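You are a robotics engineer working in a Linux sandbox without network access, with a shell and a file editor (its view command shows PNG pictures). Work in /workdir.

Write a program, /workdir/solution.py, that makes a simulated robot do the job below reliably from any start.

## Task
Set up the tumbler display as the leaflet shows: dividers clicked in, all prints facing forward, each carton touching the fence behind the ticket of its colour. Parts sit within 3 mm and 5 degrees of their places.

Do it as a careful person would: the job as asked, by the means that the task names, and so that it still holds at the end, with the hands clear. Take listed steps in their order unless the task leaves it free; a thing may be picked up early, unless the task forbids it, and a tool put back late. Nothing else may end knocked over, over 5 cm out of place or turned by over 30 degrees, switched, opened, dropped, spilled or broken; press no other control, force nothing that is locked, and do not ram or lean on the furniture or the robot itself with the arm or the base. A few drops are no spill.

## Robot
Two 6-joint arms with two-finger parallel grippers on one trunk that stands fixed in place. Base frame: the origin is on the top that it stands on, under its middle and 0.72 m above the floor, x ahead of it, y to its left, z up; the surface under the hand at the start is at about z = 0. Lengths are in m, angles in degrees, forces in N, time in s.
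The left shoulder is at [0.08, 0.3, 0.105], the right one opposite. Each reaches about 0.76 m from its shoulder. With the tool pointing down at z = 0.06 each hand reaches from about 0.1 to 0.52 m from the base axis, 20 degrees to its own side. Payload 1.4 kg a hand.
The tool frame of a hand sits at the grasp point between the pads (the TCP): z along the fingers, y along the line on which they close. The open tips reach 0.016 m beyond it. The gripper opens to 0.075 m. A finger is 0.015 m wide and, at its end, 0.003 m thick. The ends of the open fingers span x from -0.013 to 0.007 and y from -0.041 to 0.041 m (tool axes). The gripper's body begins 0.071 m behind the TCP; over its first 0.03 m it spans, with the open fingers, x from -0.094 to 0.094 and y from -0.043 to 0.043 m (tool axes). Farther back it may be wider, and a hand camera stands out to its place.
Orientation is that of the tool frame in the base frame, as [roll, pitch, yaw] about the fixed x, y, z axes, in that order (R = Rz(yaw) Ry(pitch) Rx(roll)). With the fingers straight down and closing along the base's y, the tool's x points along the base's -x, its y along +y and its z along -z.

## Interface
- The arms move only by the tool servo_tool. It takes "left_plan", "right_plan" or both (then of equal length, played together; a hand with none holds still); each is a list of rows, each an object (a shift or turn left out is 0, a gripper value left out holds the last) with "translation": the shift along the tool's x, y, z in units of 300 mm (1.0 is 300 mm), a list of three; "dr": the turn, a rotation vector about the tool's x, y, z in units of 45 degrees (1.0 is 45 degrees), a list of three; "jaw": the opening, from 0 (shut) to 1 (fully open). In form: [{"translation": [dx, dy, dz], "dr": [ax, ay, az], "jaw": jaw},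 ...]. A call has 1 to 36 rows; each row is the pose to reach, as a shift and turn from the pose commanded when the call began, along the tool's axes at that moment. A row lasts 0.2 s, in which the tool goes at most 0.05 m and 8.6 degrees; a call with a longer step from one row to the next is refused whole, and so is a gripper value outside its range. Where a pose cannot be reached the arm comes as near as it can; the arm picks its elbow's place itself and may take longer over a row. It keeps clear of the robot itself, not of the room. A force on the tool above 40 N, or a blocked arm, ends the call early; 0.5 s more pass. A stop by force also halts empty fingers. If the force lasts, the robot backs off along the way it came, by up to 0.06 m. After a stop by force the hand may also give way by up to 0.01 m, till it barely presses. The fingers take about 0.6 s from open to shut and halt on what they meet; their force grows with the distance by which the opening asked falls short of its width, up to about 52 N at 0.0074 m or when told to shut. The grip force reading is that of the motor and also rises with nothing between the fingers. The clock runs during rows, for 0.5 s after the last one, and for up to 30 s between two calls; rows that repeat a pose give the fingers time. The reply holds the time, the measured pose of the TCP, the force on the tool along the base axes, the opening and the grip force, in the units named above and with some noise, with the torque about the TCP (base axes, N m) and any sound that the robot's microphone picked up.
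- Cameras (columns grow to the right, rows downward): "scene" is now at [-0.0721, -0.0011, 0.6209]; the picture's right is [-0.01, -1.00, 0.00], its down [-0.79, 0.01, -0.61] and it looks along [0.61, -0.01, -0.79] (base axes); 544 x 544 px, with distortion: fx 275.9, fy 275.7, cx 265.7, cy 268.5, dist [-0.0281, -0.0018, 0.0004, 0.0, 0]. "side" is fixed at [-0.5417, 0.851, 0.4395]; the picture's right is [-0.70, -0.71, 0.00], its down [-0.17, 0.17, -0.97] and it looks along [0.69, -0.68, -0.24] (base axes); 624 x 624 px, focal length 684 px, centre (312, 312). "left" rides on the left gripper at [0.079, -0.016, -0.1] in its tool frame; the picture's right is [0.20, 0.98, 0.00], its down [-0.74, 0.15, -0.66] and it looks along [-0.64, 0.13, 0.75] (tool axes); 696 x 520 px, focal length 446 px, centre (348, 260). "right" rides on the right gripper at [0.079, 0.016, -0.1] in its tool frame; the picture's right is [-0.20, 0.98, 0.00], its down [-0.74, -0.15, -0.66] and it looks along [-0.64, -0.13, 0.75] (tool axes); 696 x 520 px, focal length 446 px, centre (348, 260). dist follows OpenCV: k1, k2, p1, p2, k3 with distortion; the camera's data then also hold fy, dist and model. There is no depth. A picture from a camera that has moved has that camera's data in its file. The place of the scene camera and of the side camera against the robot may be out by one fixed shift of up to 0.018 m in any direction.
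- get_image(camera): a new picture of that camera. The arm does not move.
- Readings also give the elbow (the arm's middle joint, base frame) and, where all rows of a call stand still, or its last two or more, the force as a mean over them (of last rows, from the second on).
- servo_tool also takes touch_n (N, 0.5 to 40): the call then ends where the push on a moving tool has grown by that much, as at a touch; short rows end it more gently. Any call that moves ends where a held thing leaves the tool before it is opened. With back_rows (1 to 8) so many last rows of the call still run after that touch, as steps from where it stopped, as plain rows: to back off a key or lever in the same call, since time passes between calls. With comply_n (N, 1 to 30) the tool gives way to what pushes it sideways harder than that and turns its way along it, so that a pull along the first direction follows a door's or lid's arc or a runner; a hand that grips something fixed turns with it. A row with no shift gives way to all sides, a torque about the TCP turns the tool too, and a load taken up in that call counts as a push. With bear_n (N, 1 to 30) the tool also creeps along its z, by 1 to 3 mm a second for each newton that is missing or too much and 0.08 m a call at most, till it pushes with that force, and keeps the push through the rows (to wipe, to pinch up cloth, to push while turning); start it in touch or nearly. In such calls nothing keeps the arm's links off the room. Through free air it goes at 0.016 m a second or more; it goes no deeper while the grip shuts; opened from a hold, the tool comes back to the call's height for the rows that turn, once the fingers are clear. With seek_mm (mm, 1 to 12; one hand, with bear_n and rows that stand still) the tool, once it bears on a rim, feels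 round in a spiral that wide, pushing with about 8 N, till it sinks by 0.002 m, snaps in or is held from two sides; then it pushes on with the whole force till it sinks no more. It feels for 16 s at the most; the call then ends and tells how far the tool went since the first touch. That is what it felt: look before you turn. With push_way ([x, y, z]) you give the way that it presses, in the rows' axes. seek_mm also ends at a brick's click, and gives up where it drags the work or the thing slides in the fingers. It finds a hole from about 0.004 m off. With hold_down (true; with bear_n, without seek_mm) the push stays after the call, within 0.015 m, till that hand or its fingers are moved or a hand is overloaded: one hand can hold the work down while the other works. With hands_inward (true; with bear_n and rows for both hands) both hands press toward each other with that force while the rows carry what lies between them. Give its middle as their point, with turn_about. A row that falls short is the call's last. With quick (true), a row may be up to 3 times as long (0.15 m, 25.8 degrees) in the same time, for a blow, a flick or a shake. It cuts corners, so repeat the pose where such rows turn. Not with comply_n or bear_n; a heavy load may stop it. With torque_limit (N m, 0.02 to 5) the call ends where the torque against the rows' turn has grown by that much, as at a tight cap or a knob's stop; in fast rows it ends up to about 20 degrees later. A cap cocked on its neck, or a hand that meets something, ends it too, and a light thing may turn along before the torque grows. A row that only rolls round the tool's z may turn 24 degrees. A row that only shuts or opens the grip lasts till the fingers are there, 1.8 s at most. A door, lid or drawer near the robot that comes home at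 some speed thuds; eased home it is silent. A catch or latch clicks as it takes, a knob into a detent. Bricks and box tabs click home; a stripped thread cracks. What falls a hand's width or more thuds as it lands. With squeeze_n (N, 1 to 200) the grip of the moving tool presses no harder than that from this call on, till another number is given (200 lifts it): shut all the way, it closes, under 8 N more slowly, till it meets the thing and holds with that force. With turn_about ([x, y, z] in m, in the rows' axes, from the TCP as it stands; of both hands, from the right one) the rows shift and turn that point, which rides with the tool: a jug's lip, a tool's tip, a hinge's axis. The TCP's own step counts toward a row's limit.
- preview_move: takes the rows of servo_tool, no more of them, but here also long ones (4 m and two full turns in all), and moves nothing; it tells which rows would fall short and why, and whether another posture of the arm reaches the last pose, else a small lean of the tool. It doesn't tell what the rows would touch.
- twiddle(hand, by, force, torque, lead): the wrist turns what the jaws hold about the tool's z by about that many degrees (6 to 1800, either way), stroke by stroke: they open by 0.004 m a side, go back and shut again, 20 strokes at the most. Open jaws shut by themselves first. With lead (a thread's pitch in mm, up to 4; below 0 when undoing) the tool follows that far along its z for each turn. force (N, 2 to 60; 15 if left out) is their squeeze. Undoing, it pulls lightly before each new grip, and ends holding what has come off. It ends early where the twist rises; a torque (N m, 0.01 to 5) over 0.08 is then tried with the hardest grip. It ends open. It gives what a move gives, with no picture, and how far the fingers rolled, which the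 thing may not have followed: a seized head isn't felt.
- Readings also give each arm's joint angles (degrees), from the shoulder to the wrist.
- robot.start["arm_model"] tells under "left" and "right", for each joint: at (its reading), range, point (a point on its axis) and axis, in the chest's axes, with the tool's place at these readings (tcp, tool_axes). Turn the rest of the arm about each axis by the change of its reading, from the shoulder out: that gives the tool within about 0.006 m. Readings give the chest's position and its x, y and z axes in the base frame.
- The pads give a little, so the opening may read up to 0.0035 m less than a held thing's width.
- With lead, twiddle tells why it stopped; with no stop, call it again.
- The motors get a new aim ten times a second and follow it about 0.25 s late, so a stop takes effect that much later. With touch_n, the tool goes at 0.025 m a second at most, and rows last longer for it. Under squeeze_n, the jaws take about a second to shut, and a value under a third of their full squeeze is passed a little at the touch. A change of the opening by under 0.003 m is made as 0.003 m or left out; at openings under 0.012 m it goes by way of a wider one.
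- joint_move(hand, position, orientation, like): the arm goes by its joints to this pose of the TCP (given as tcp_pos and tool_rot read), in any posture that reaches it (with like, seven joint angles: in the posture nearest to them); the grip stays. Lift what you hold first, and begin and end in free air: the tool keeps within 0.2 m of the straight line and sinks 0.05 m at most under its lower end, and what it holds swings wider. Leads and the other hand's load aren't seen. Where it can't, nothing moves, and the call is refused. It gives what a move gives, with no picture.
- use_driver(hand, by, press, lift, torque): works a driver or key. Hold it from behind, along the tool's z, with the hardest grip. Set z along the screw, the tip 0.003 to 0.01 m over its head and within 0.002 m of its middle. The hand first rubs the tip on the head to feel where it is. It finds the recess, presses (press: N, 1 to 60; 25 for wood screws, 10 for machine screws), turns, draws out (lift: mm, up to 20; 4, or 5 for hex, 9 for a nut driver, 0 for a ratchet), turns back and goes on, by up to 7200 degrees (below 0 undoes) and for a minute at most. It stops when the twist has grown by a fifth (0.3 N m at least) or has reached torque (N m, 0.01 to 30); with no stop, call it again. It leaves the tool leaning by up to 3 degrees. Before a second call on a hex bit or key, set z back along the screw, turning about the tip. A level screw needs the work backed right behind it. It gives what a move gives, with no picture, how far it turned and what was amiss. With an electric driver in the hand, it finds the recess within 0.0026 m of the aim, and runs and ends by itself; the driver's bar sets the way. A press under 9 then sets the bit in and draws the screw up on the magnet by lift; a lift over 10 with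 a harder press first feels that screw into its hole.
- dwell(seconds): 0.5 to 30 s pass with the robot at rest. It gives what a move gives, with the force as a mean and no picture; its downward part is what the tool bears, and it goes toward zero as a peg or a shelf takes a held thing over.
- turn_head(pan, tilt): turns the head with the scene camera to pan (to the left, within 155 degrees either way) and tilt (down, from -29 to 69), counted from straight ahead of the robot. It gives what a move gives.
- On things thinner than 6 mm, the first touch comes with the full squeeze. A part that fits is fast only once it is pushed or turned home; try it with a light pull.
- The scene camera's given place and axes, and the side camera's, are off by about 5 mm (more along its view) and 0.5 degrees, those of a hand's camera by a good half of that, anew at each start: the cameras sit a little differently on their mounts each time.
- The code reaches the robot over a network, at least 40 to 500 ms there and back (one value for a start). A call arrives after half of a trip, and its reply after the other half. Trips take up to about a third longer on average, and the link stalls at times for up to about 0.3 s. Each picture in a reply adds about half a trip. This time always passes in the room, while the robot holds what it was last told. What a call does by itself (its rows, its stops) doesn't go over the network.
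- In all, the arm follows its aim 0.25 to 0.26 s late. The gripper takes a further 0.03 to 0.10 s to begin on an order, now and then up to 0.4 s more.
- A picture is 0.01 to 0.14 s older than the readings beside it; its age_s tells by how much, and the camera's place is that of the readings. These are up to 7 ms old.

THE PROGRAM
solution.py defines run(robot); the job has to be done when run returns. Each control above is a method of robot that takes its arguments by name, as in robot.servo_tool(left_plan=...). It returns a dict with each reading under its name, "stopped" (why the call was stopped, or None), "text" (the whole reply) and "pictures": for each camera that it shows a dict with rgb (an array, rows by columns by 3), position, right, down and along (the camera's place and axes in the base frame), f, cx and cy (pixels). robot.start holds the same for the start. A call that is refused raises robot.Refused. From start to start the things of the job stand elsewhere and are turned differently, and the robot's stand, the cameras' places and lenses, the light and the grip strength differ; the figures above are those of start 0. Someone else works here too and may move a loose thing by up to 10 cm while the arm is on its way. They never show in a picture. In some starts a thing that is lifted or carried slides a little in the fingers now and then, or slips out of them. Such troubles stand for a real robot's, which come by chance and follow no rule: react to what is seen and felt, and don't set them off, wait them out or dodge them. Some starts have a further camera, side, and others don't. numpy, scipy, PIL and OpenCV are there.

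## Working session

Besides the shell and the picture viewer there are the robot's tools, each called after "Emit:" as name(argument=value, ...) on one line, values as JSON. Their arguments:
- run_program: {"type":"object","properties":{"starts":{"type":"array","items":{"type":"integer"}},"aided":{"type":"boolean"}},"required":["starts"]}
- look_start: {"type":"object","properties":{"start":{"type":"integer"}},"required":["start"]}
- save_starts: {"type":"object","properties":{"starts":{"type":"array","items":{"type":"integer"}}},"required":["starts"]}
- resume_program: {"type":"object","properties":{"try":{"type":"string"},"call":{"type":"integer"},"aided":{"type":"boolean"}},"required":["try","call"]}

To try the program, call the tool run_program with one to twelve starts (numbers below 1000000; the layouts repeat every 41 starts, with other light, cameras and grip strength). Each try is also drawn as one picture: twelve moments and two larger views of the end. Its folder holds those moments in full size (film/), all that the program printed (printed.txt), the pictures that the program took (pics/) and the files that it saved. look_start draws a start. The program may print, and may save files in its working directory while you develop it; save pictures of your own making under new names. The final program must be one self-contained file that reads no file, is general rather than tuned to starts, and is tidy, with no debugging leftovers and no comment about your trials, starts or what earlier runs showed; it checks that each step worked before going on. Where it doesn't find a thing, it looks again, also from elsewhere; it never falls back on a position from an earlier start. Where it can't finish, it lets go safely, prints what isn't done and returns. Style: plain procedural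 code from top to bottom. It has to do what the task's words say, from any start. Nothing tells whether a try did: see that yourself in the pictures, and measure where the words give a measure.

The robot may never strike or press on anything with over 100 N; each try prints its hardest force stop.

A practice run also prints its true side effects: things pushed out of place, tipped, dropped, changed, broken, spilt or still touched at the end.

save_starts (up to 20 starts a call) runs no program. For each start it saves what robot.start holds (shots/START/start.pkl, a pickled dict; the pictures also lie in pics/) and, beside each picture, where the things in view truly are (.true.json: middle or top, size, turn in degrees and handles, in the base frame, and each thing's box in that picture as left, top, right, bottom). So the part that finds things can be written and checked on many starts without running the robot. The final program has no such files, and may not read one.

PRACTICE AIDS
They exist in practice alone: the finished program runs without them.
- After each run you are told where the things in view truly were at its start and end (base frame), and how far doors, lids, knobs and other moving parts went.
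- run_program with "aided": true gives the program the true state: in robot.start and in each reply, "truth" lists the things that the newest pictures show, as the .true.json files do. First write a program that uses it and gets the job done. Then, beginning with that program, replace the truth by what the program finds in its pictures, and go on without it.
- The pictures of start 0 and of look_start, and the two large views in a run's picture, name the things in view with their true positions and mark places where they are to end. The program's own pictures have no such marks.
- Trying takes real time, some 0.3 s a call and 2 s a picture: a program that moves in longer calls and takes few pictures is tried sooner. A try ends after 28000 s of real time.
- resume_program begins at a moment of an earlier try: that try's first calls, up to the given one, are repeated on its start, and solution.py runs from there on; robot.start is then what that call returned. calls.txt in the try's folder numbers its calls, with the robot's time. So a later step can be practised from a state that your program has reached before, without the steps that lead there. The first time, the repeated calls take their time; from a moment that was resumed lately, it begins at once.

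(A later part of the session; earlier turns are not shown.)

```bash
mkdir -p /workdir/dev; cd /workdir/dev; cat > kin0.py <<'E'
import numpy as np
from scipy.spatial.transform import Rotation as Rot
L1,L2,L3,DEL=0.264,0.25224,0.0740,np.radians(13.76)
TOOL=np.array([0.044,0.0,0.1663])
BASE={'left':np.array([0.06,0.3,0.105]),'right':np.array([0.06,-0.3,0.105])}
def rx(a): c,s=np.cos(a),np.sin(a); return np.array([[1,0,0],[0,c,-s],[0,s,c]])
def ry(a): c,s=np.cos(a),np.sin(a); return np.array([[c,0,s],[0,1,0],[-s,0,c]])
def rz(a): c,s=np.cos(a),np.sin(a); return np.array([[c,-s,0],[s,c,0],[0,0,1]])
def pose(R=None,p=(0,0,0)):
    T=np.eye(4); T[:3,3]=p
    if R is not None: T[:3,:3]=R
    return T
def joints(hand,j):
    s=-1 if hand=='left' else 1
    return np.radians([s*j[0],j[1],j[3],j[4],s*(j[5]-90),s*j[6]])
def fk(hand,q,par=None):
    l1,l2,l3,d,tool=(L1,L2,L3,DEL,TOOL) if par is None else (par[0],par[1],par[2],par[3],par[4:7])
    a,b,c=q[1],q[1]+q[2]-d,q[1]+q[2]+q[3]
    Z=rz(q[0])
    p=BASE[hand]+Z@np.array([0.02+l1*np.sin(a)+l2*np.sin(b)+l3*np.sin(c),0,l1*np.cos(a)+l2*np.cos(b)+l3*np.cos(c)])
    R=Z@ry(c)@rx(q[4])@rz(q[5])
    return pose(R,p+R@tool)
def ik(hand,T):
    R=T[:3,:3]; w=T[:3,3]-R@TOOL-BASE[hand]
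    a1=np.arctan2(w[1],w[0]); M=rz(-a1)@R
    a5=-np.arcsin(np.clip(M[1,2],-1,1)); c=np.arctan2(M[0,2],M[2,2])%(2*np.pi)
    a6=np.arctan2(M[1,0],M[1,1])
    r=np.hypot(w[0],w[1])-0.02-L3*np.sin(c); z=w[2]-L3*np.cos(c)
    k=(r*r+z*z-L1*L1-L2*L2)/(2*L1*L2)
    if abs(k)>1: return None
    e=np.arccos(k); a2=np.arctan2(r,z)-np.arctan2(L2*np.sin(e),L1+L2*np.cos(e))
    return np.array([a1,a2,e+DEL,c-a2-e-DEL,a5,a6])
E
cat > t1.py <<'E'
from kin0 import *
import pickle,glob
from scipy.optimize import least_squares
D=[]
for f in glob.glob('../shots/*/start.pkl'):
    d=pickle.load(open(f,'rb'))
    for h in ('left','right'):
        m=d['arm_model'][h]
        D.append((h,joints(h,m['at']),np.array(m['tcp'])+[0,0,0.105],np.array(m['tool_axes']).T,np.array(d[h+'_tcp_pos'])))
res=lambda p:np.concatenate([fk(h,q,p)[:3,3]-t for h,q,t,R,_ in D])
p0=np.r_[L1,L2,L3,DEL,TOOL]
print(np.abs(res(p0)).max())
r=least_squares(lambda p:np.r_[res(p),1e-2*(p-p0)],p0);print(r.x,np.abs(res(r.x)).max())
print(max(np.abs(fk(h,q)[:3,:3]-R).max() for h,q,t,R,_ in D), max(np.abs(t-u).max() for h,q,t,R,u in D))
print(max(np.abs(ik(h,fk(h,q))-q).max() for h,q,t,R,_ in D))
lo=np.radians([-148,-88,2,-88,-88,-118]);hi=np.radians([148,118,175,88,88,118])
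for roll in (0,90):
  for tilt in (-20,-10,0,15,30,45,60,90):
    out=[]
    for z in (0.03,0.06,0.13,0.2,0.25,0.3):
        ok=[r for r in np.arange(0.05,0.8,0.01) if (lambda q:q is not None and (q>lo).all() and (q<hi).all())(ik('left',pose(ry(np.radians(180-tilt))@rz(np.radians(roll)),(0.06+r,0.3,z))))]
        out.append('%.2f-%.2f'%(ok[0],ok[-1]) if ok else '    -    ')
    print(roll,tilt,out)
E
python3 t1.py
```

```text
0.00011427480150408287
[ 2.63979078e-01  2.52225474e-01  7.45257441e-02  2.40037815e-01
  4.39809374e-02 -6.54796762e-06  1.65683514e-01] 9.139061822827088e-05
0.00019579949380373052 0.00030000000000002247
1.1102230246251565e-15
0 -20 ['0.05-0.34', '0.05-0.31', '    -    ', '    -    ', '    -    ', '    -    ']
0 -10 ['0.05-0.40', '0.05-0.38', '0.10-0.28', '    -    ', '    -    ', '    -    ']
0 0 ['0.05-0.46', '0.05-0.44', '0.07-0.37', '    -    ', '    -    ', '    -    ']
0 15 ['0.05-0.52', '0.05-0.51', '0.06-0.47', '0.13-0.40', '    -    ', '    -    ']
0 30 ['0.05-0.59', '0.05-0.58', '0.05-0.55', '0.08-0.50', '0.13-0.45', '0.24-0.35']
0 45 ['0.12-0.65', '0.11-0.65', '0.09-0.62', '0.09-0.58', '0.09-0.54', '0.11-0.48']
0 60 ['0.23-0.71', '0.18-0.70', '0.13-0.68', '0.13-0.65', '0.13-0.62', '0.13-0.58']
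0 90 ['0.49-0.77', '0.44-0.77', '0.31-0.77', '0.22-0.75', '0.18-0.74', '0.17-0.71']
90 -20 ['0.05-0.37', '0.05-0.33', '    -    ', '    -    ', '    -    ', '    -    ']
90 -10 ['0.05-0.44', '0.05-0.41', '0.15-0.30', '    -    ', '    -    ', '    -    ']
90 0 ['0.05-0.50', '0.05-0.48', '0.11-0.41', '    -    ', '    -    ', '    -    ']
90 15 ['0.05-0.57', '0.05-0.56', '0.09-0.52', '0.16-0.45', '    -    ', '    -    ']
90 30 ['0.05-0.63', '0.08-0.62', '0.10-0.59', '0.13-0.55', '0.16-0.51', '0.22-0.44']
90 45 ['0.05-0.69', '0.11-0.68', '0.13-0.66', '0.14-0.63', '0.15-0.59', '0.16-0.55']
90 60 ['0.08-0.74', '0.08-0.73', '0.15-0.72', '0.15-0.69', '0.16-0.66', '0.16-0.63']
90 90 ['0.10-0.76', '0.10-0.77', '0.34-0.77', '0.22-0.76', '0.17-0.75', '0.17-0.73']
```

```bash
cd /workdir/dev; sed -i 's/^L1,L2,L3,DEL=.*/L1,L2,L3,DEL=0.264,0.25224,0.0745,0.24005/; s/^TOOL=.*/TOOL=np.array([0.044,0.0,0.1657])/' kin0.py
cat > explib.py <<'E'
import pickle,time
LO=np.radians([-148,-88,2,-88,-88,-118]);HI=np.radians([148,118,175,88,88,118])
CAM={'left':(np.array([0.079,-0.016,-0.1]),np.array([[0.20,0.98,0],[-0.74,0.15,-0.66],[-0.64,0.13,0.75]]).T),
     'right':(np.array([0.079,0.016,-0.1]),np.array([[-0.20,0.98,0],[-0.74,-0.15,-0.66],[-0.64,-0.13,0.75]]).T)}
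ST={}
LOG=[]
def meas(r,h): return fk(h,joints(h,r[h+'_joint angles']))
def show(r,h,tag=''):
    T=meas(r,h); C=ST[h]
    print(tag,h,'t',r['time'],'p',np.round(T[:3,3],4),'err mm',np.round((T[:3,3]-C[:3,3])*1e3,1),'deg',np.round(np.degrees(Rot.from_matrix(T[:3,:3]@C[:3,:3].T).as_rotvec()),1),'F',r[h+'_contact_force'],'w',r[h+'_gripper_width'],r['stopped'],list(r.get('pictures',{})))
def row(C,T):
    D=np.linalg.inv(C)@T
    return {'translation':list(D[:3,3]/0.3),'dr':list(np.degrees(Rot.from_matrix(D[:3,:3]).as_rotvec())/45)}
def play(robot,h,poses,jaw=None,**kw):
    for i in range(0,len(poses),36):
        rows=[row(ST[h],T) for T in poses[i:i+36]]
        if jaw is not None:
            for x in rows: x['jaw']=jaw
        r=robot.servo_tool(**{h+'_plan':rows},**kw)
        ST[h]=poses[i:i+36][-1]
    return r
def line(A,B,step=0.03,ang=6):
    v=Rot.from_matrix(A[:3,:3].T@B[:3,:3]).as_rotvec()
    n=int(max(1,np.ceil(np.linalg.norm(B[:3,3]-A[:3,3])/step),np.ceil(np.degrees(np.linalg.norm(v))/ang)))
    return [pose(A[:3,:3]@Rot.from_rotvec(v*k/n).as_matrix(),A[:3,3]+(B[:3,3]-A[:3,3])*k/n) for k in range(1,n+1)]
def jline(h,A,B):
    a,b=ik(h,A),ik(h,B)
    assert b is not None and (b>LO).all() and (b<HI).all(),(b if b is None else np.degrees(b))
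    n=int(max(1,np.ceil(np.degrees(np.abs(b-a).sum())/6)))
    return [fk(h,a+(b-a)*k/n) for k in range(1,n+1)]
def tool(p,az,tilt,roll,side=0):
    return pose(rz(np.radians(az))@ry(np.radians(180-tilt))@rx(np.radians(side))@rz(np.radians(roll)),p)
def aimed(h,target,dist,tilt,roll,side=0):
    az=np.degrees(np.arctan2(target[1]-BASE[h][1],target[0]-BASE[h][0]))
    T=tool((0,0,0),az,tilt,roll,side); R=T[:3,:3]
    T[:3,3]=np.array(target)-R@CAM[h][1][:,2]*dist-R@CAM[h][0]
    return T
def snap(robot,cam,tag):
    t=time.time(); r=robot.get_image(camera=cam)
    p=r['pictures'][cam]
    LOG.append((tag,cam,{k:(np.array(v) if k=='rgb' else v) for k,v in p.items()},{k:v for k,v in r.items() if k!='pictures'}))
    from PIL import Image
    Image.fromarray(np.array(p['rgb'])).save(f'my_{tag}.png')
    return r
E
cat > ex1.py <<'E'
def run(robot):
    r=robot.start
    for h in ('left','right'): ST[h]=meas(r,h)
    h='left'
    t=time.time()
    r=play(robot,h,line(ST[h],tool((0.27,0.3,0.24),0,35,0))); show(r,h); print(r['text']); print(time.time()-t)
    T=tool((0.27,0.3,0.24),0,35,0)
    r=robot.joint_move(hand=h,position=list(T[:3,3]),orientation=list(Rot.from_matrix(T[:3,:3]).as_euler('xyz',degrees=True))); show(r,h,'jm'); print(r['text'])
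    for i,(tg,d,ti,ro) in enumerate([((0.279,0.031,0.02),0.33,10,0),((0.279,0.031,0.02),0.26,-10,0),((0.279,0.06,0.02),0.19,-10,0),((0.279,0.0,0.02),0.19,-10,60),((0.279,0.0,0.02),0.19,-10,-60)]):
        try:
            r=play(robot,h,jline(h,ST[h],aimed(h,tg,d,ti,ro))); show(r,h); snap(robot,h,f'deck{i}')
        except AssertionError as e: print(i,e)
    for i,(tg,d,ti,ro) in enumerate([((0.31,0.24,0.03),0.25,5,75),((0.31,0.27,0.03),0.25,0,0),((0.44,0.3,0.03),0.27,10,0),((0.48,0.3,0.1),0.33,35,0)]):
        try:
            r=play(robot,h,jline(h,ST[h],aimed(h,tg,d,ti,ro))); show(r,h); snap(robot,h,f'rack{i}')
        except AssertionError as e: print(i,e)
    h='right'
    r=play(robot,h,line(ST[h],tool((0.33,-0.3,0.24),0,35,0))); show(r,h)
    for i,(tg,d,ti,ro) in enumerate([((0.44,-0.3,0.06),0.35,20,0),((0.27,-0.28,0.03),0.2,0,0),((0.69,-0.1,0.13),0.40,35,0)]):
        try:
            r=play(robot,h,jline(h,ST[h],aimed(h,tg,d,ti,ro))); show(r,h); snap(robot,h,f'right{i}')
        except AssertionError as e: print(i,e)
    snap(robot,'scene','scene')
    pickle.dump(LOG,open('log.pkl','wb'))
    import os; print(os.getcwd())
E
cat > chk.py <<'E'
exec(open('kin0.py').read());exec(open('explib.py').read())
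for h,L in (('left',[((0.279,0.031,0.02),0.33,10,0),((0.279,0.031,0.02),0.26,-10,0),((0.279,0.06,0.02),0.19,-10,0),((0.279,0.0,0.02),0.19,-10,60),((0.279,0.0,0.02),0.19,-10,-60),((0.31,0.24,0.03),0.25,5,75),((0.31,0.27,0.03),0.25,0,0),((0.44,0.3,0.03),0.27,10,0),((0.48,0.3,0.1),0.33,35,0)]),('right',[((0.44,-0.3,0.06),0.35,20,0),((0.27,-0.28,0.03),0.2,0,0),((0.69,-0.1,0.13),0.40,35,0)])):
  for a in L:
    T=aimed(h,*a);q=ik(h,T);print(np.round(T[:3,3],3),None if q is None else np.round(np.degrees(q)))
E
python3 chk.py; cat kin0.py explib.py ex1.py > ../solution.py
```

```text
[0.16  0.135 0.142] [-58. -17. 114.  73.  -1.  -7.]
[0.221 0.074 0.129] [-54.  20.  83.  87.   1.  -3.]
[0.249 0.08  0.069] [-49.  24.  91.  75.   0.  -1.]
[0.293 0.036 0.067] [-55.  33.  77.  80.   0.  59.]
[ 0.242 -0.019  0.064] [-54.  37.  72.  82.   0. -60.]
[0.284 0.322 0.114] [ -5. -15. 120.  70.   1.  84.]
[0.228 0.263 0.117] [-11. -12. 117.  75.  -0.  -4.]
[0.33  0.281 0.115] [ -4.   0. 106.  64.  -1.  -4.]
[0.287 0.273 0.145] [ -9. -32. 127.  51.  -5.  -7.]
[ 0.248 -0.27   0.163] [ 10. -26. 115.  71.   3.   9.]
[ 0.22  -0.275  0.08 ] [  8. -14. 127.  67.   0.   3.]
[ 0.432 -0.144  0.192] [24.  7. 86. 52.  3.  5.]
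```

Emit:
run_program(starts=[0], aided=true)

```text
start 0: the program ran to its end; ended at 59 s after 29 calls; force stops 0; side effects: none; picture: runs/005_start0/film.png
truly, at the start (base frame, m): display deck middle [0.279, 0.031, 0.019], turned -168.0 degrees; front fence middle [0.438, 0.3, 0.023], turned -90.0 degrees; header board middle [0.484, 0.3, 0.1], turned -90.0 degrees; little tumbler carton middle [0.463, -0.308, 0.063], turned 82.0 degrees; yellow price ticket middle [0.27, -0.28, 0.024], turned -90.0 degrees; little tumbler carton middle [0.423, -0.399, 0.063], turned -14.0 degrees; pink price ticket middle [0.27, -0.342, 0.024], turned -90.0 degrees; little tumbler carton middle [0.424, -0.199, 0.063], turned -18.0 degrees; blue price ticket middle [0.27, -0.218, 0.024], turned -90.0 degrees; lane divider middle [0.31, 0.33, 0.034], turned -90.0 degrees; lane divider middle [0.31, 0.29, 0.034], turned -90.0 degrees; lane divider middle [0.31, 0.25, 0.034], turned -90.0 degrees; lane divider middle [0.31, 0.21, 0.034], turned -90.0 degrees; leaflet middle [0.696, -0.102, 0.133], turned -87.0 degrees
truly, at the end (base frame, m): display deck middle [0.279, 0.031, 0.019], turned -168.0 degrees; front fence middle [0.438, 0.3, 0.023], turned -90.0 degrees; header board middle [0.484, 0.3, 0.1], turned -90.0 degrees; little tumbler carton middle [0.463, -0.308, 0.063], turned 82.0 degrees; yellow price ticket middle [0.27, -0.28, 0.024], turned -90.0 degrees; little tumbler carton middle [0.423, -0.399, 0.063], turned -14.0 degrees; pink price ticket middle [0.27, -0.342, 0.024], turned -90.0 degrees; little tumbler carton middle [0.424, -0.199, 0.063], turned -18.0 degrees; blue price ticket middle [0.27, -0.218, 0.024],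 turned -90.0 degrees; lane divider middle [0.31, 0.33, 0.034], turned -90.0 degrees; lane divider middle [0.31, 0.29, 0.034], turned -90.0 degrees; lane divider middle [0.31, 0.25, 0.034], turned -90.0 degrees; lane divider middle [0.31, 0.21, 0.034], turned -90.0 degrees; leaflet middle [0.696, -0.102, 0.133], turned -87.0 degrees
0.0, 1.0]]
head pan, tilt: [-0.7, 52.4]
1.1185498237609863
jm left t 2.9 p [0.2699 0.2992 0.2396] err mm [-0.1 -0.8 -0.4] deg [-0.2  0.2  0. ] F [-0.2, -1.5, 1.1] w 0.0751 None []
time: 2.9
left_tcp_pos: [0.2695, 0.2993, 0.2398]
left_tool_rot: [-179.8, 34.8, -179.9]
left_contact_force: [-0.2, -1.5, 1.1]
left_moment: [-0.03, -0.02, 0.05]
left_gripper_width: 0.0751
left_gripper_force: 0.1
left_joint angles: [0.1, -29.3, 0.0, 102.9, 71.6, 89.9, 0.2]
left_elbow: [-0.049, 0.3, 0.3349]
right_tcp_pos: [0.398, -0.297, 0.1176]
right_tool_rot: [179.9, -1.9, -179.9]
right_contact_force: [-0.1, 0.2, 0.1]
right_moment: [-0.01, -0.03, 0.05]
right_gripper_width: 0.0751
right_gripper_force: 0.0
right_joint angles: [0.4, 26.6, 0.0, 73.8, 81.5, 89.9, 0.4]
right_elbow: [0.198, -0.299, 0.341]
chest position: [0.0001, -0.0001, 0.1049]
chest axes: [[1.0, 0.0, 0.0], [0.0, 1.0, 0.0], [0.0, 0.0, 1.0]]
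head pan, tilt: [-0.7, 52.4]
 left t 6.8 p [0.1599 0.1341 0.1439] err mm [ 0.2 -0.8  1.6] deg [-0.5  0.1  0.3] F [1.8, -1.1, 2.2] w 0.0751 None []
 left t 11.0 p [0.2208 0.0745 0.129 ] err mm [-0.5  0.7  0.3] deg [-0.  -0.4  0. ] F [-1.0, 1.9, -1.8] w 0.0751 None []
 left t 13.3 p [0.248  0.0776 0.0713] err mm [-1.3 -2.1  2.1] deg [-0.3 -0.2 -0.3] F [1.2, -0.7, 2.9] w 0.0751 None []
 left t 17.6 p [0.2931 0.0365 0.0679] err mm [0.2 0.4 1.1] deg [-0.1 -0.2  0.4] F [-2.3, 2.4, -0.8] w 0.0751 None []
 left t 23.1 p [ 0.2415 -0.0196  0.066 ] err mm [-0.5 -0.3  1.8] deg [-0.4  0.  -0.1] F [-3.9, 5.6, -0.8] w 0.0751 None []
 left t 35.0 p [0.2849 0.3224 0.1142] err mm [0.8 0.1 0.3] deg [ 0.2  0.  -0. ] F [0.8, -0.1, 0.8] w 0.0751 None []
 left t 39.7 p [0.2281 0.2635 0.1162] err mm [ 0.5  0.2 -1.3] deg [ 0.1 -0.1  0.1] F [-1.1, 0.9, -1.0] w 0.0751 None []
 left t 42.4 p [0.3277 0.2814 0.1149] err mm [-2.1  0.5  0.3] deg [-0.1  0.4 -0.1] F [-3.5, -1.2, -1.8] w 0.0751 None []
 left t 46.2 p [0.2872 0.2735 0.1442] err mm [ 0.1  0.4 -0.8] deg [ 0.   0.2 -0.1] F [1.8, -0.1, 2.5] w 0.0751 None []
 right t 48.7 p [ 0.3299 -0.2986  0.2394] err mm [-0.1  1.4 -0.6] deg [0.2 0.2 0.1] F [0.3, 0.3, 0.2] w 0.0751 None []
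 right t 51.1 p [ 0.2497 -0.27    0.163 ] err mm [ 1.6  0.5 -0.1] deg [ 0.1 -0.4  0.2] F [2.7, -0.1, 2.2] w 0.0751 None []
 right t 53.6 p [ 0.2207 -0.2742  0.0821] err mm [0.4 0.4 2.1] deg [-0.2 -0.2  0.1] F [0.0, 1.0, 1.3] w 0.0751 None []
 right t 58.1 p [ 0.4305 -0.1455  0.1923] err mm [-1.1 -1.3 -0. ] deg [ 0.2 -0.1  0.2] F [4.8, 1.6, 3.3] w 0.0751 None []
/workdir/runs/005_start0
```

```bash
cd /workdir/runs/005_start0; ls . pics film | head -80; head -3 printed.txt; cat calls.txt | head -12
```

```text
.:
calls.txt
film
film.png
log.pkl
my_deck0.png
my_deck1.png
my_deck2.png
my_deck3.png
my_deck4.png
my_rack0.png
my_rack1.png
my_rack2.png
my_rack3.png
my_right0.png
my_right1.png
my_right2.png
my_scene.png
pics
printed.txt
solution.py

film:
00_0s.png
01_7s.png
02_13s.png
03_23s.png
04_31s.png
05_40s.png
06_40s.png
07_46s.png
08_51s.png
09_58s.png
10_59s.png
11_59s.png

pics:
000_left.json
000_left.png
000_right.json
000_right.png
000_scene.json
000_scene.png
000_side.json
000_side.png
005_left.json
005_left.png
007_left.json
007_left.png
010_left.json
010_left.png
012_left.json
012_left.png
015_left.json
015_left.png
019_left.json
019_left.png
022_left.json
022_left.png
024_left.json
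024_left.png
027_left.json
027_left.png
030_right.json
030_right.png
033_right.json
033_right.png
036_right.json
036_right.png
037_scene.json
037_scene.png
 left t 2.0 p [0.2696 0.2987 0.24  ] err mm [-0.4 -1.3 -0. ] deg [-0.2  0.2 -0.1] F [0.1, -0.8, -2.8] w 0.0751 None []
time: 2.0
left_tcp_pos: [0.2697, 0.2987, 0.2397]
1 2.0 s servo_tool
2 2.9 s joint_move
3 6.8 s servo_tool
4 6.9 s get_image
5 11.0 s servo_tool
6 11.2 s get_image
7 13.3 s servo_tool
8 13.5 s get_image
9 17.6 s servo_tool
10 17.8 s get_image
11 23.1 s servo_tool
12 23.2 s get_image
```

```bash
cd /workdir/runs/005_start0; python3 -c "
from PIL import Image
W=Image.new('RGB',(696*2,520*2))
for i,n in enumerate(['deck0','deck1','deck2','deck3']): W.paste(Image.open(f'my_{n}.png'),((i%2)*696,(i//2)*520))
W.save('/workdir/pics/a.png')
W=Image.new('RGB',(696*2,520*2))
for i,n in enumerate(['rack0','rack1','rack2','rack3']): W.paste(Image.open(f'my_{n}.png'),((i%2)*696,(i//2)*520))
W.save('/workdir/pics/b.png')
W=Image.new('RGB',(696*2,520*2))
for i,n in enumerate(['deck4','right0','right1','right2']): W.paste(Image.open(f'my_{n}.png'),((i%2)*696,(i//2)*520))
W.save('/workdir/pics/c.png')
"
```

```text
(no output)
```

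View /workdir/pics/a.png

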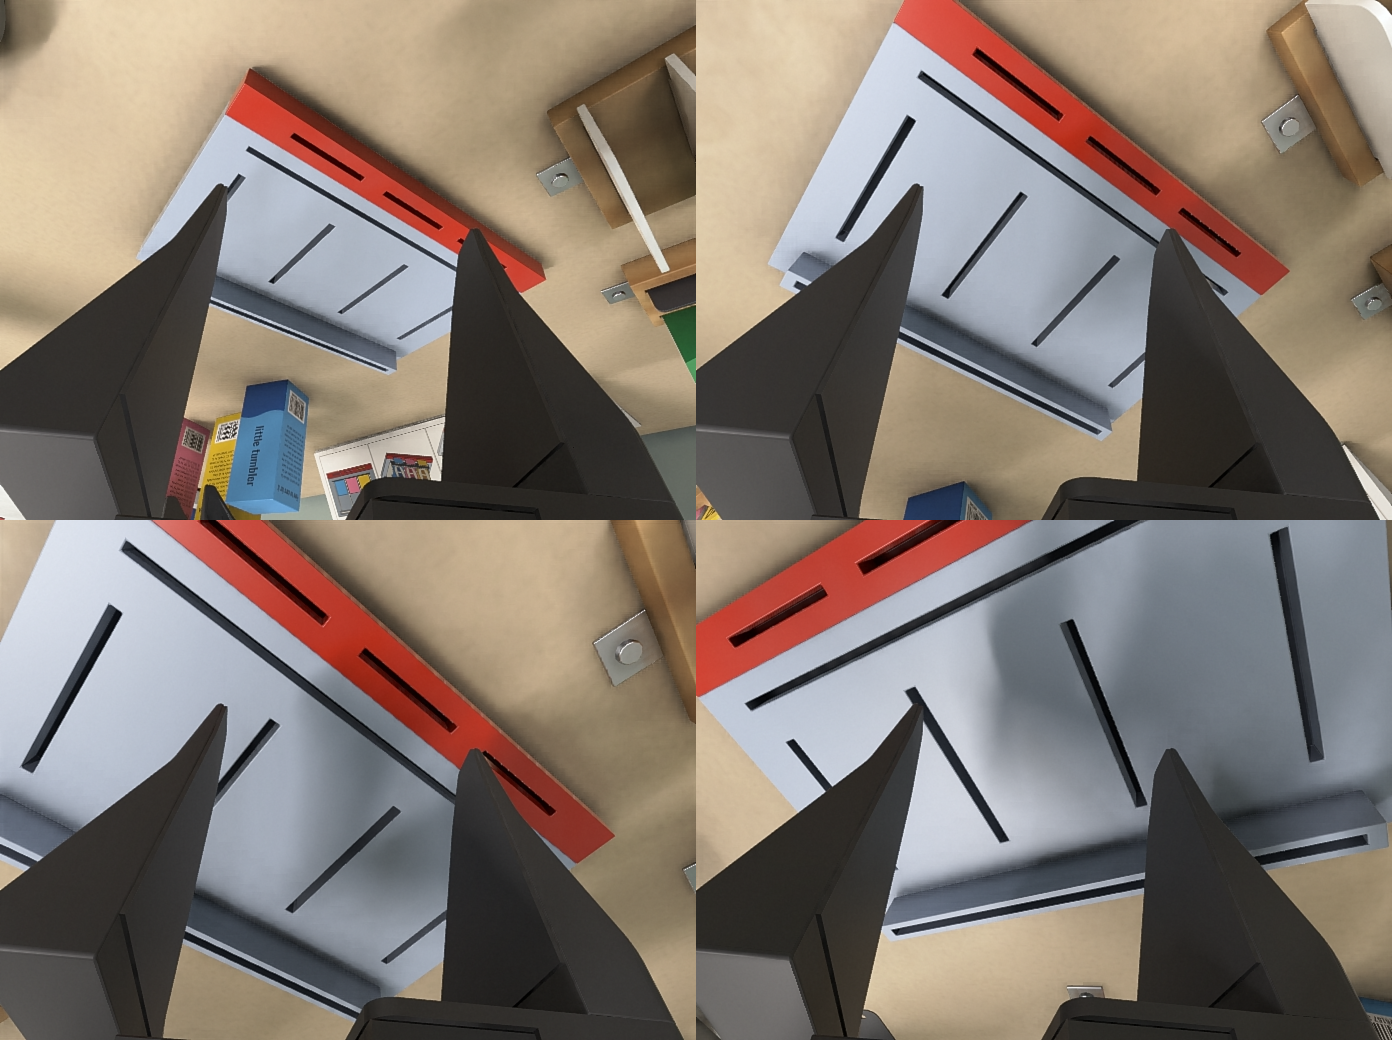

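View /workdir/pics/b.png

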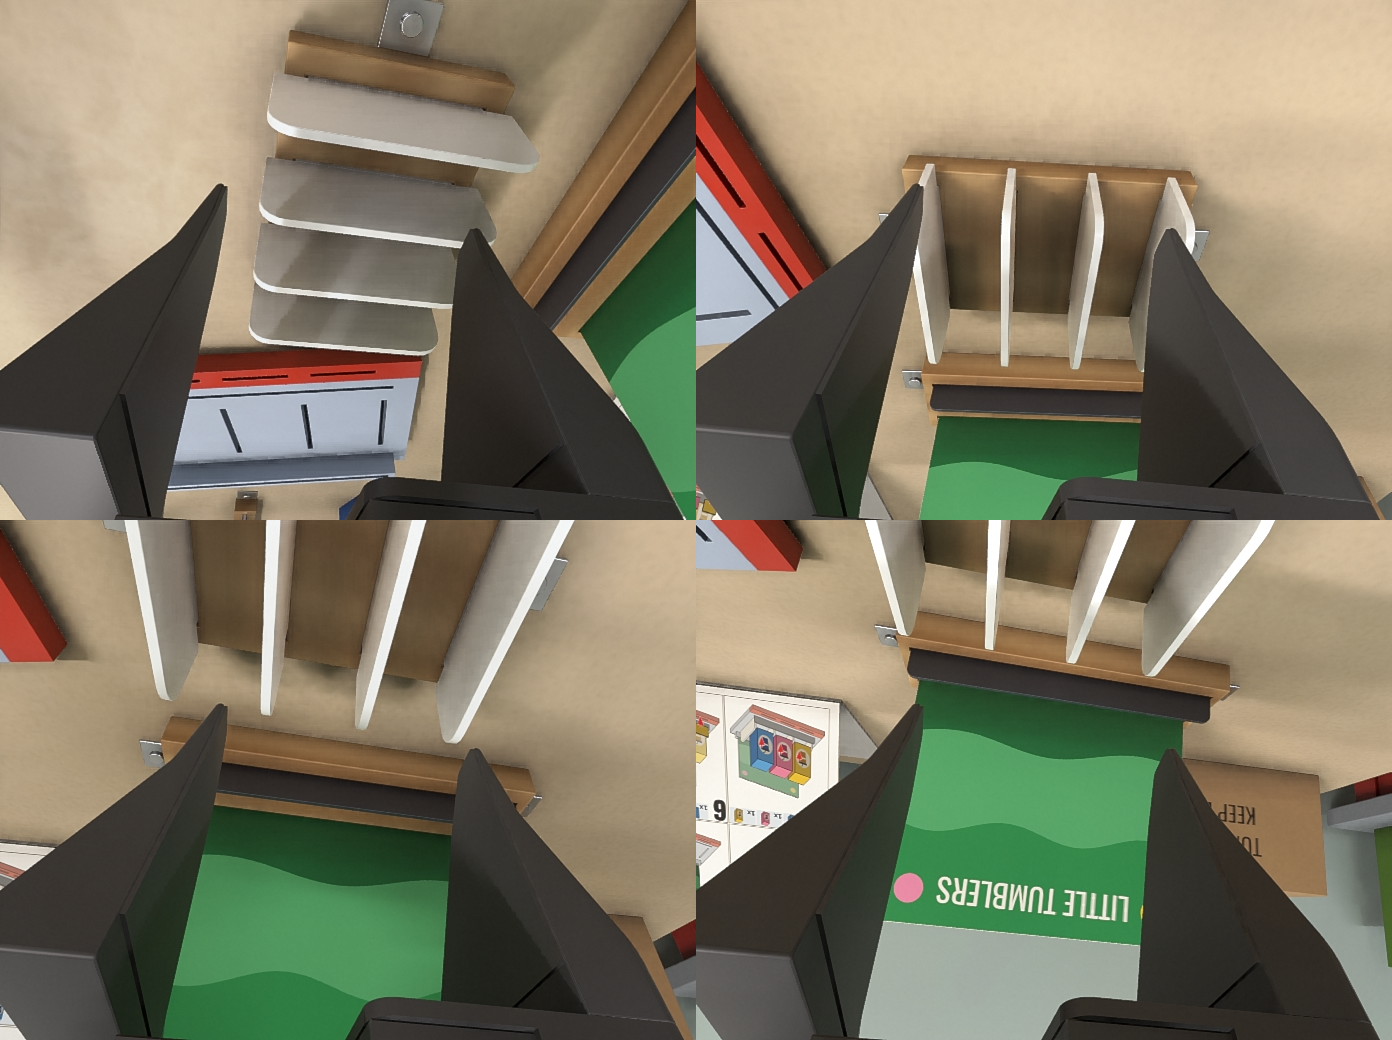

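View /workdir/pics/c.png

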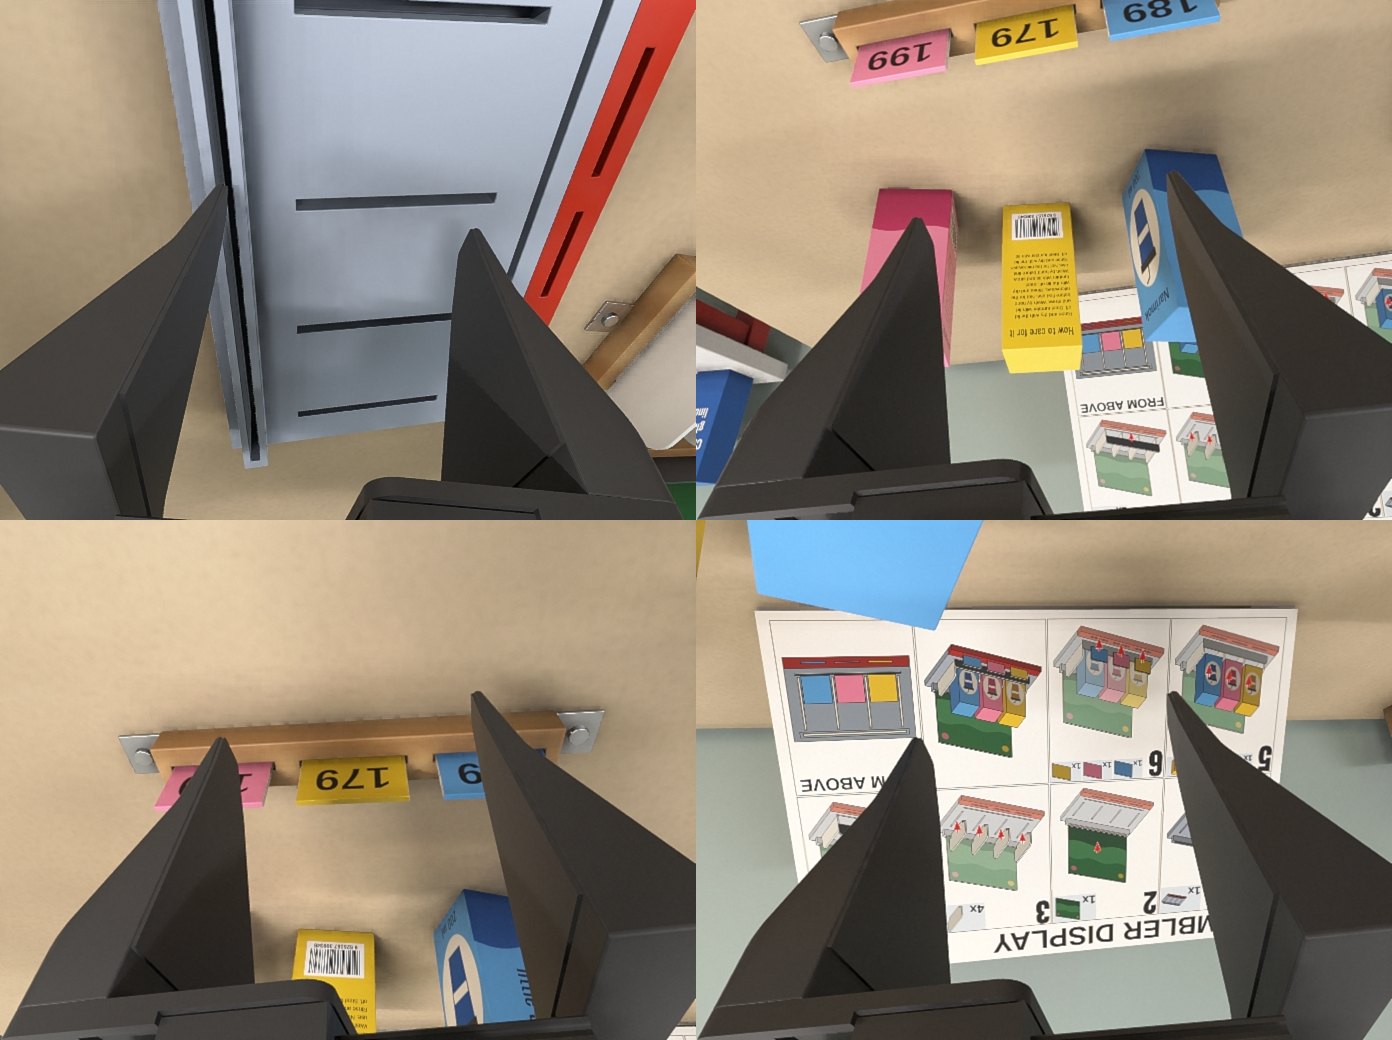

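```bash
cd /workdir/runs/005_start0; python3 -c "
from PIL import Image
Image.open('my_right2.png').crop((60,80,600,420)).rotate(180).resize((1620,1020),Image.LANCZOS).save('/workdir/pics/a.png')
Image.open('my_rack0.png').crop((230,20,560,360)).resize((990,1020),Image.LANCZOS).save('/workdir/pics/b.png')
"; cd /workdir; python3 -c "
import pickle,numpy as np
L=pickle.load(open('runs/005_start0/log.pkl','rb'))
print(L[0][3].keys()); print(L[0][3]['truth']); print({k:v for k,v in L[0][2].items() if k!='rgb'})"
```

```text
dict_keys(['stopped', 'text', 'taken', 'truth'])
[{'name': 'display deck', 'centre': [0.279, 0.031, 0.019], 'size': [0.25, 0.172, 0.038], 'yaw': -168.0, 'tilt': 0, 'foot_top_z': [0.0, 0.038]}, {'name': 'front fence', 'centre': [0.438, 0.3, 0.023], 'size': [0.21, 0.003, 0.036], 'yaw': -90.0, 'tilt': 0, 'foot_top_z': [0.005, 0.041]}, {'name': 'header board', 'centre': [0.484, 0.3, 0.1], 'size': [0.21, 0.004, 0.19], 'yaw': -90.0, 'tilt': 1, 'foot_top_z': [0.005, 0.195]}, {'name': 'little tumbler carton', 'centre': [0.463, -0.308, 0.063], 'size': [0.056, 0.056, 0.125], 'yaw': 82.0, 'tilt': 0, 'foot_top_z': [0.0, 0.125]}, {'name': 'yellow price ticket', 'centre': [0.27, -0.28, 0.024], 'size': [0.048, 0.003, 0.038], 'yaw': -90.0, 'tilt': 0, 'foot_top_z': [0.005, 0.043]}, {'name': 'little tumbler carton', 'centre': [0.423, -0.399, 0.063], 'size': [0.056, 0.056, 0.125], 'yaw': -14.0, 'tilt': 0, 'foot_top_z': [0.0, 0.125]}, {'name': 'pink price ticket', 'centre': [0.27, -0.342, 0.024], 'size': [0.048, 0.003, 0.038], 'yaw': -90.0, 'tilt': 0, 'foot_top_z': [0.005, 0.043]}, {'name': 'little tumbler carton', 'centre': [0.424, -0.199, 0.063], 'size': [0.056, 0.056, 0.125], 'yaw': -18.0, 'tilt': 0, 'foot_top_z': [0.0, 0.125]}, {'name': 'blue price ticket', 'centre': [0.27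, -0.218, 0.024], 'size': [0.048, 0.003, 0.038], 'yaw': -90.0, 'tilt': 0, 'foot_top_z': [0.005, 0.043]}, {'name': 'lane divider', 'centre': [0.31, 0.33, 0.034], 'size': [0.004, 0.108, 0.056], 'yaw': -90.0, 'tilt': 0, 'foot_top_z': [0.006, 0.062]}, {'name': 'lane divider', 'centre': [0.31, 0.29, 0.034], 'size': [0.004, 0.108, 0.056], 'yaw': -90.0, 'tilt': 0, 'foot_top_z': [0.006, 0.062]}, {'name': 'lane divider', 'centre': [0.31, 0.25, 0.034], 'size': [0.004, 0.108, 0.056], 'yaw': -90.0, 'tilt': 0, 'foot_top_z': [0.006, 0.062]}, {'name': 'lane divider', 'centre': [0.31, 0.21, 0.034], 'size': [0.004, 0.108, 0.056], 'yaw': -90.0, 'tilt': 0, 'foot_top_z': [0.006, 0.062]}, {'name': 'leaflet', 'centre': [0.696, -0.102, 0.133], 'size': [0.42, 0.193, 0.265], 'yaw': -87.0, 'tilt': 0, 'foot_top_z': [0.0, 0.265]}]
{'position': array([0.0887, 0.198 , 0.2284]), 'right': array([ 0.6289,  0.7763, -0.0426]), 'down': array([ 0.509 , -0.3697,  0.7773]), 'along': array([ 0.5877, -0.5106, -0.6276]), 'f': 446.1, 'cx': 348.0, 'cy': 260.0, 'age_s': 0.031}
```

View /workdir/pics/a.png

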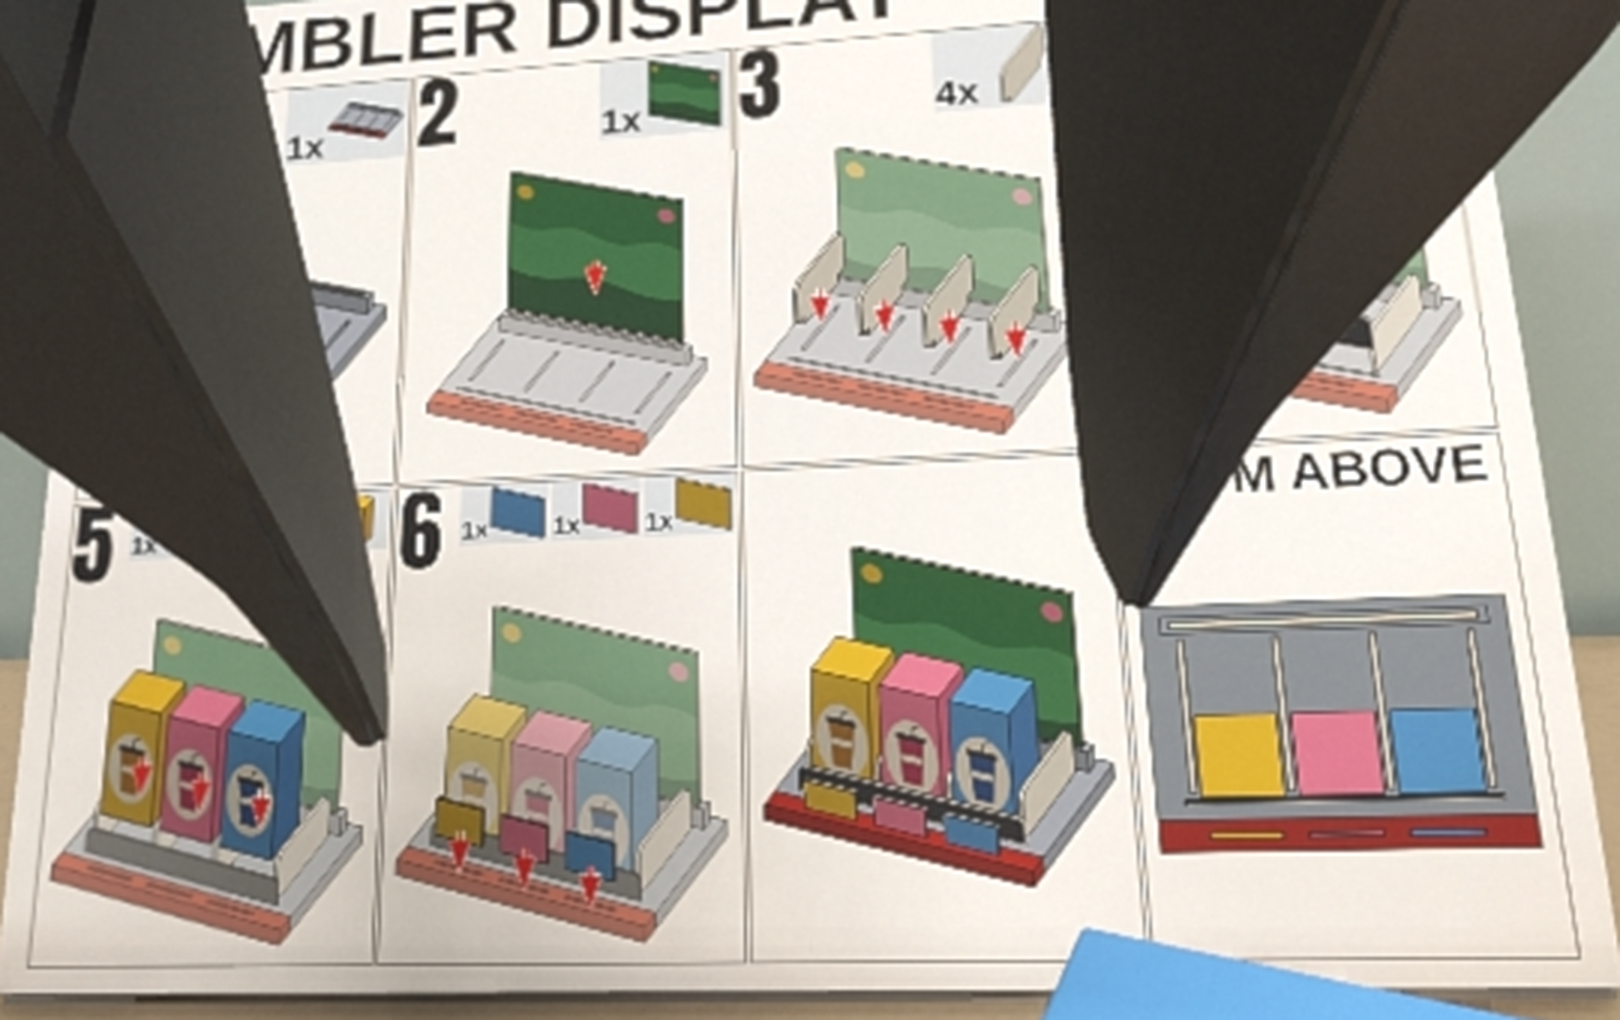

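```bash
cd /workdir/dev; cat > g1.py <<'E'
from kin0 import *
import pickle,cv2
L={t:(p,r) for t,c,p,r in pickle.load(open('../runs/005_start0/log.pkl','rb'))}
K=np.array([[446.1,0,348],[0,446.1,260],[0,0,1.]])
D=pose(rz(np.radians(-168)),(0.279,0.031,0))
def camT(p): return pose(np.c_[p['right'],p['down'],p['along']],p['position'])
def back(p,uv,z):
    C=np.linalg.inv(D)@camT(p); d=C[:3,:3]@np.array([(uv[0]-348)/446.1,(uv[1]-260)/446.1,1]); return C[:3,3]+d*(z-C[2,3])/d[2]
p=L['deck1'][0]
for uv in [(196,23),(72,266),(594,270),(565,294),(226,71),(221,78),(531,292),(211,116),(219,121),(141,238),(147,242),(322,192),(331,196),(420,255),(281,48),(366,117),(393,136),(464,190),(486,207),(545,254)]:
    print(uv,np.round(back(p,uv,0.016)*1000,1))
for uv in [(83,285),(409,441),(416,433),(92,276)]: print(uv,np.round(back(p,uv,0.038)*1000,1))
p=L['deck0'][0]
for uv in [(246,82),(252,68),(224,113),(138,257),(546,283),(543,266)]: print(uv,np.round(back(p,uv,0.016)*1000,1),np.round(back(p,uv,0.0)*1000,1))
E
python3 g1.py
```

```text
(196, 23) [125.9 -53.   16. ]
(72, 266) [120.5 102.3  16. ]
(594, 270) [-129.3  -84.7   16. ]
(565, 294) [-129.9  -62.3   16. ]
(226, 71) [105.5 -44.   16. ]
(221, 78) [105.7 -39.9  16. ]
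(531, 292) [-111.  -50.   16.]
(211, 116) [100.6 -21.8  16. ]
(219, 121) [ 96.4 -22.1  16. ]
(141, 238) [97.5 61.3 16. ]
(147, 242) [93.7 61.7 16. ]
(322, 192) [ 34.  -23.2  16. ]
(331, 196) [ 28.7 -24.3  16. ]
(420, 255) [-35.9 -26.8  16. ]
(281, 48) [ 91.1 -67.9  16. ]
(366, 117) [ 40.8 -68.3  16. ]
(393, 136) [ 23.9 -69.6  16. ]
(464, 190) [-26.5 -71.6  16. ]
(486, 207) [-43.8 -72.2  16. ]
(545, 254) [-95.5 -73.2  16. ]
(83, 285) [108.3  90.7  38. ]
(409, 441) [-125.4   84.    38. ]
(416, 433) [-123.4   74.6   38. ]
(92, 276) [106.9  82.3  38. ]
(246, 82) [123.2 -70.4  16. ] [121.1 -60.5   0. ]
(252, 68) [124.6 -79.1  16. ] [122.6 -69.7   0. ]
(224, 113) [123.6 -46.4  16. ] [121.5 -34.7   0. ]
(138, 257) [116.7 114.   16. ] [114.  137.9   0. ]
(546, 283) [-141.1  -74.5   16. ] [-163.1  -64.8   -0. ]
(543, 266) [-120.5  -84.9   16. ] [-140.9  -76.    -0. ]
```

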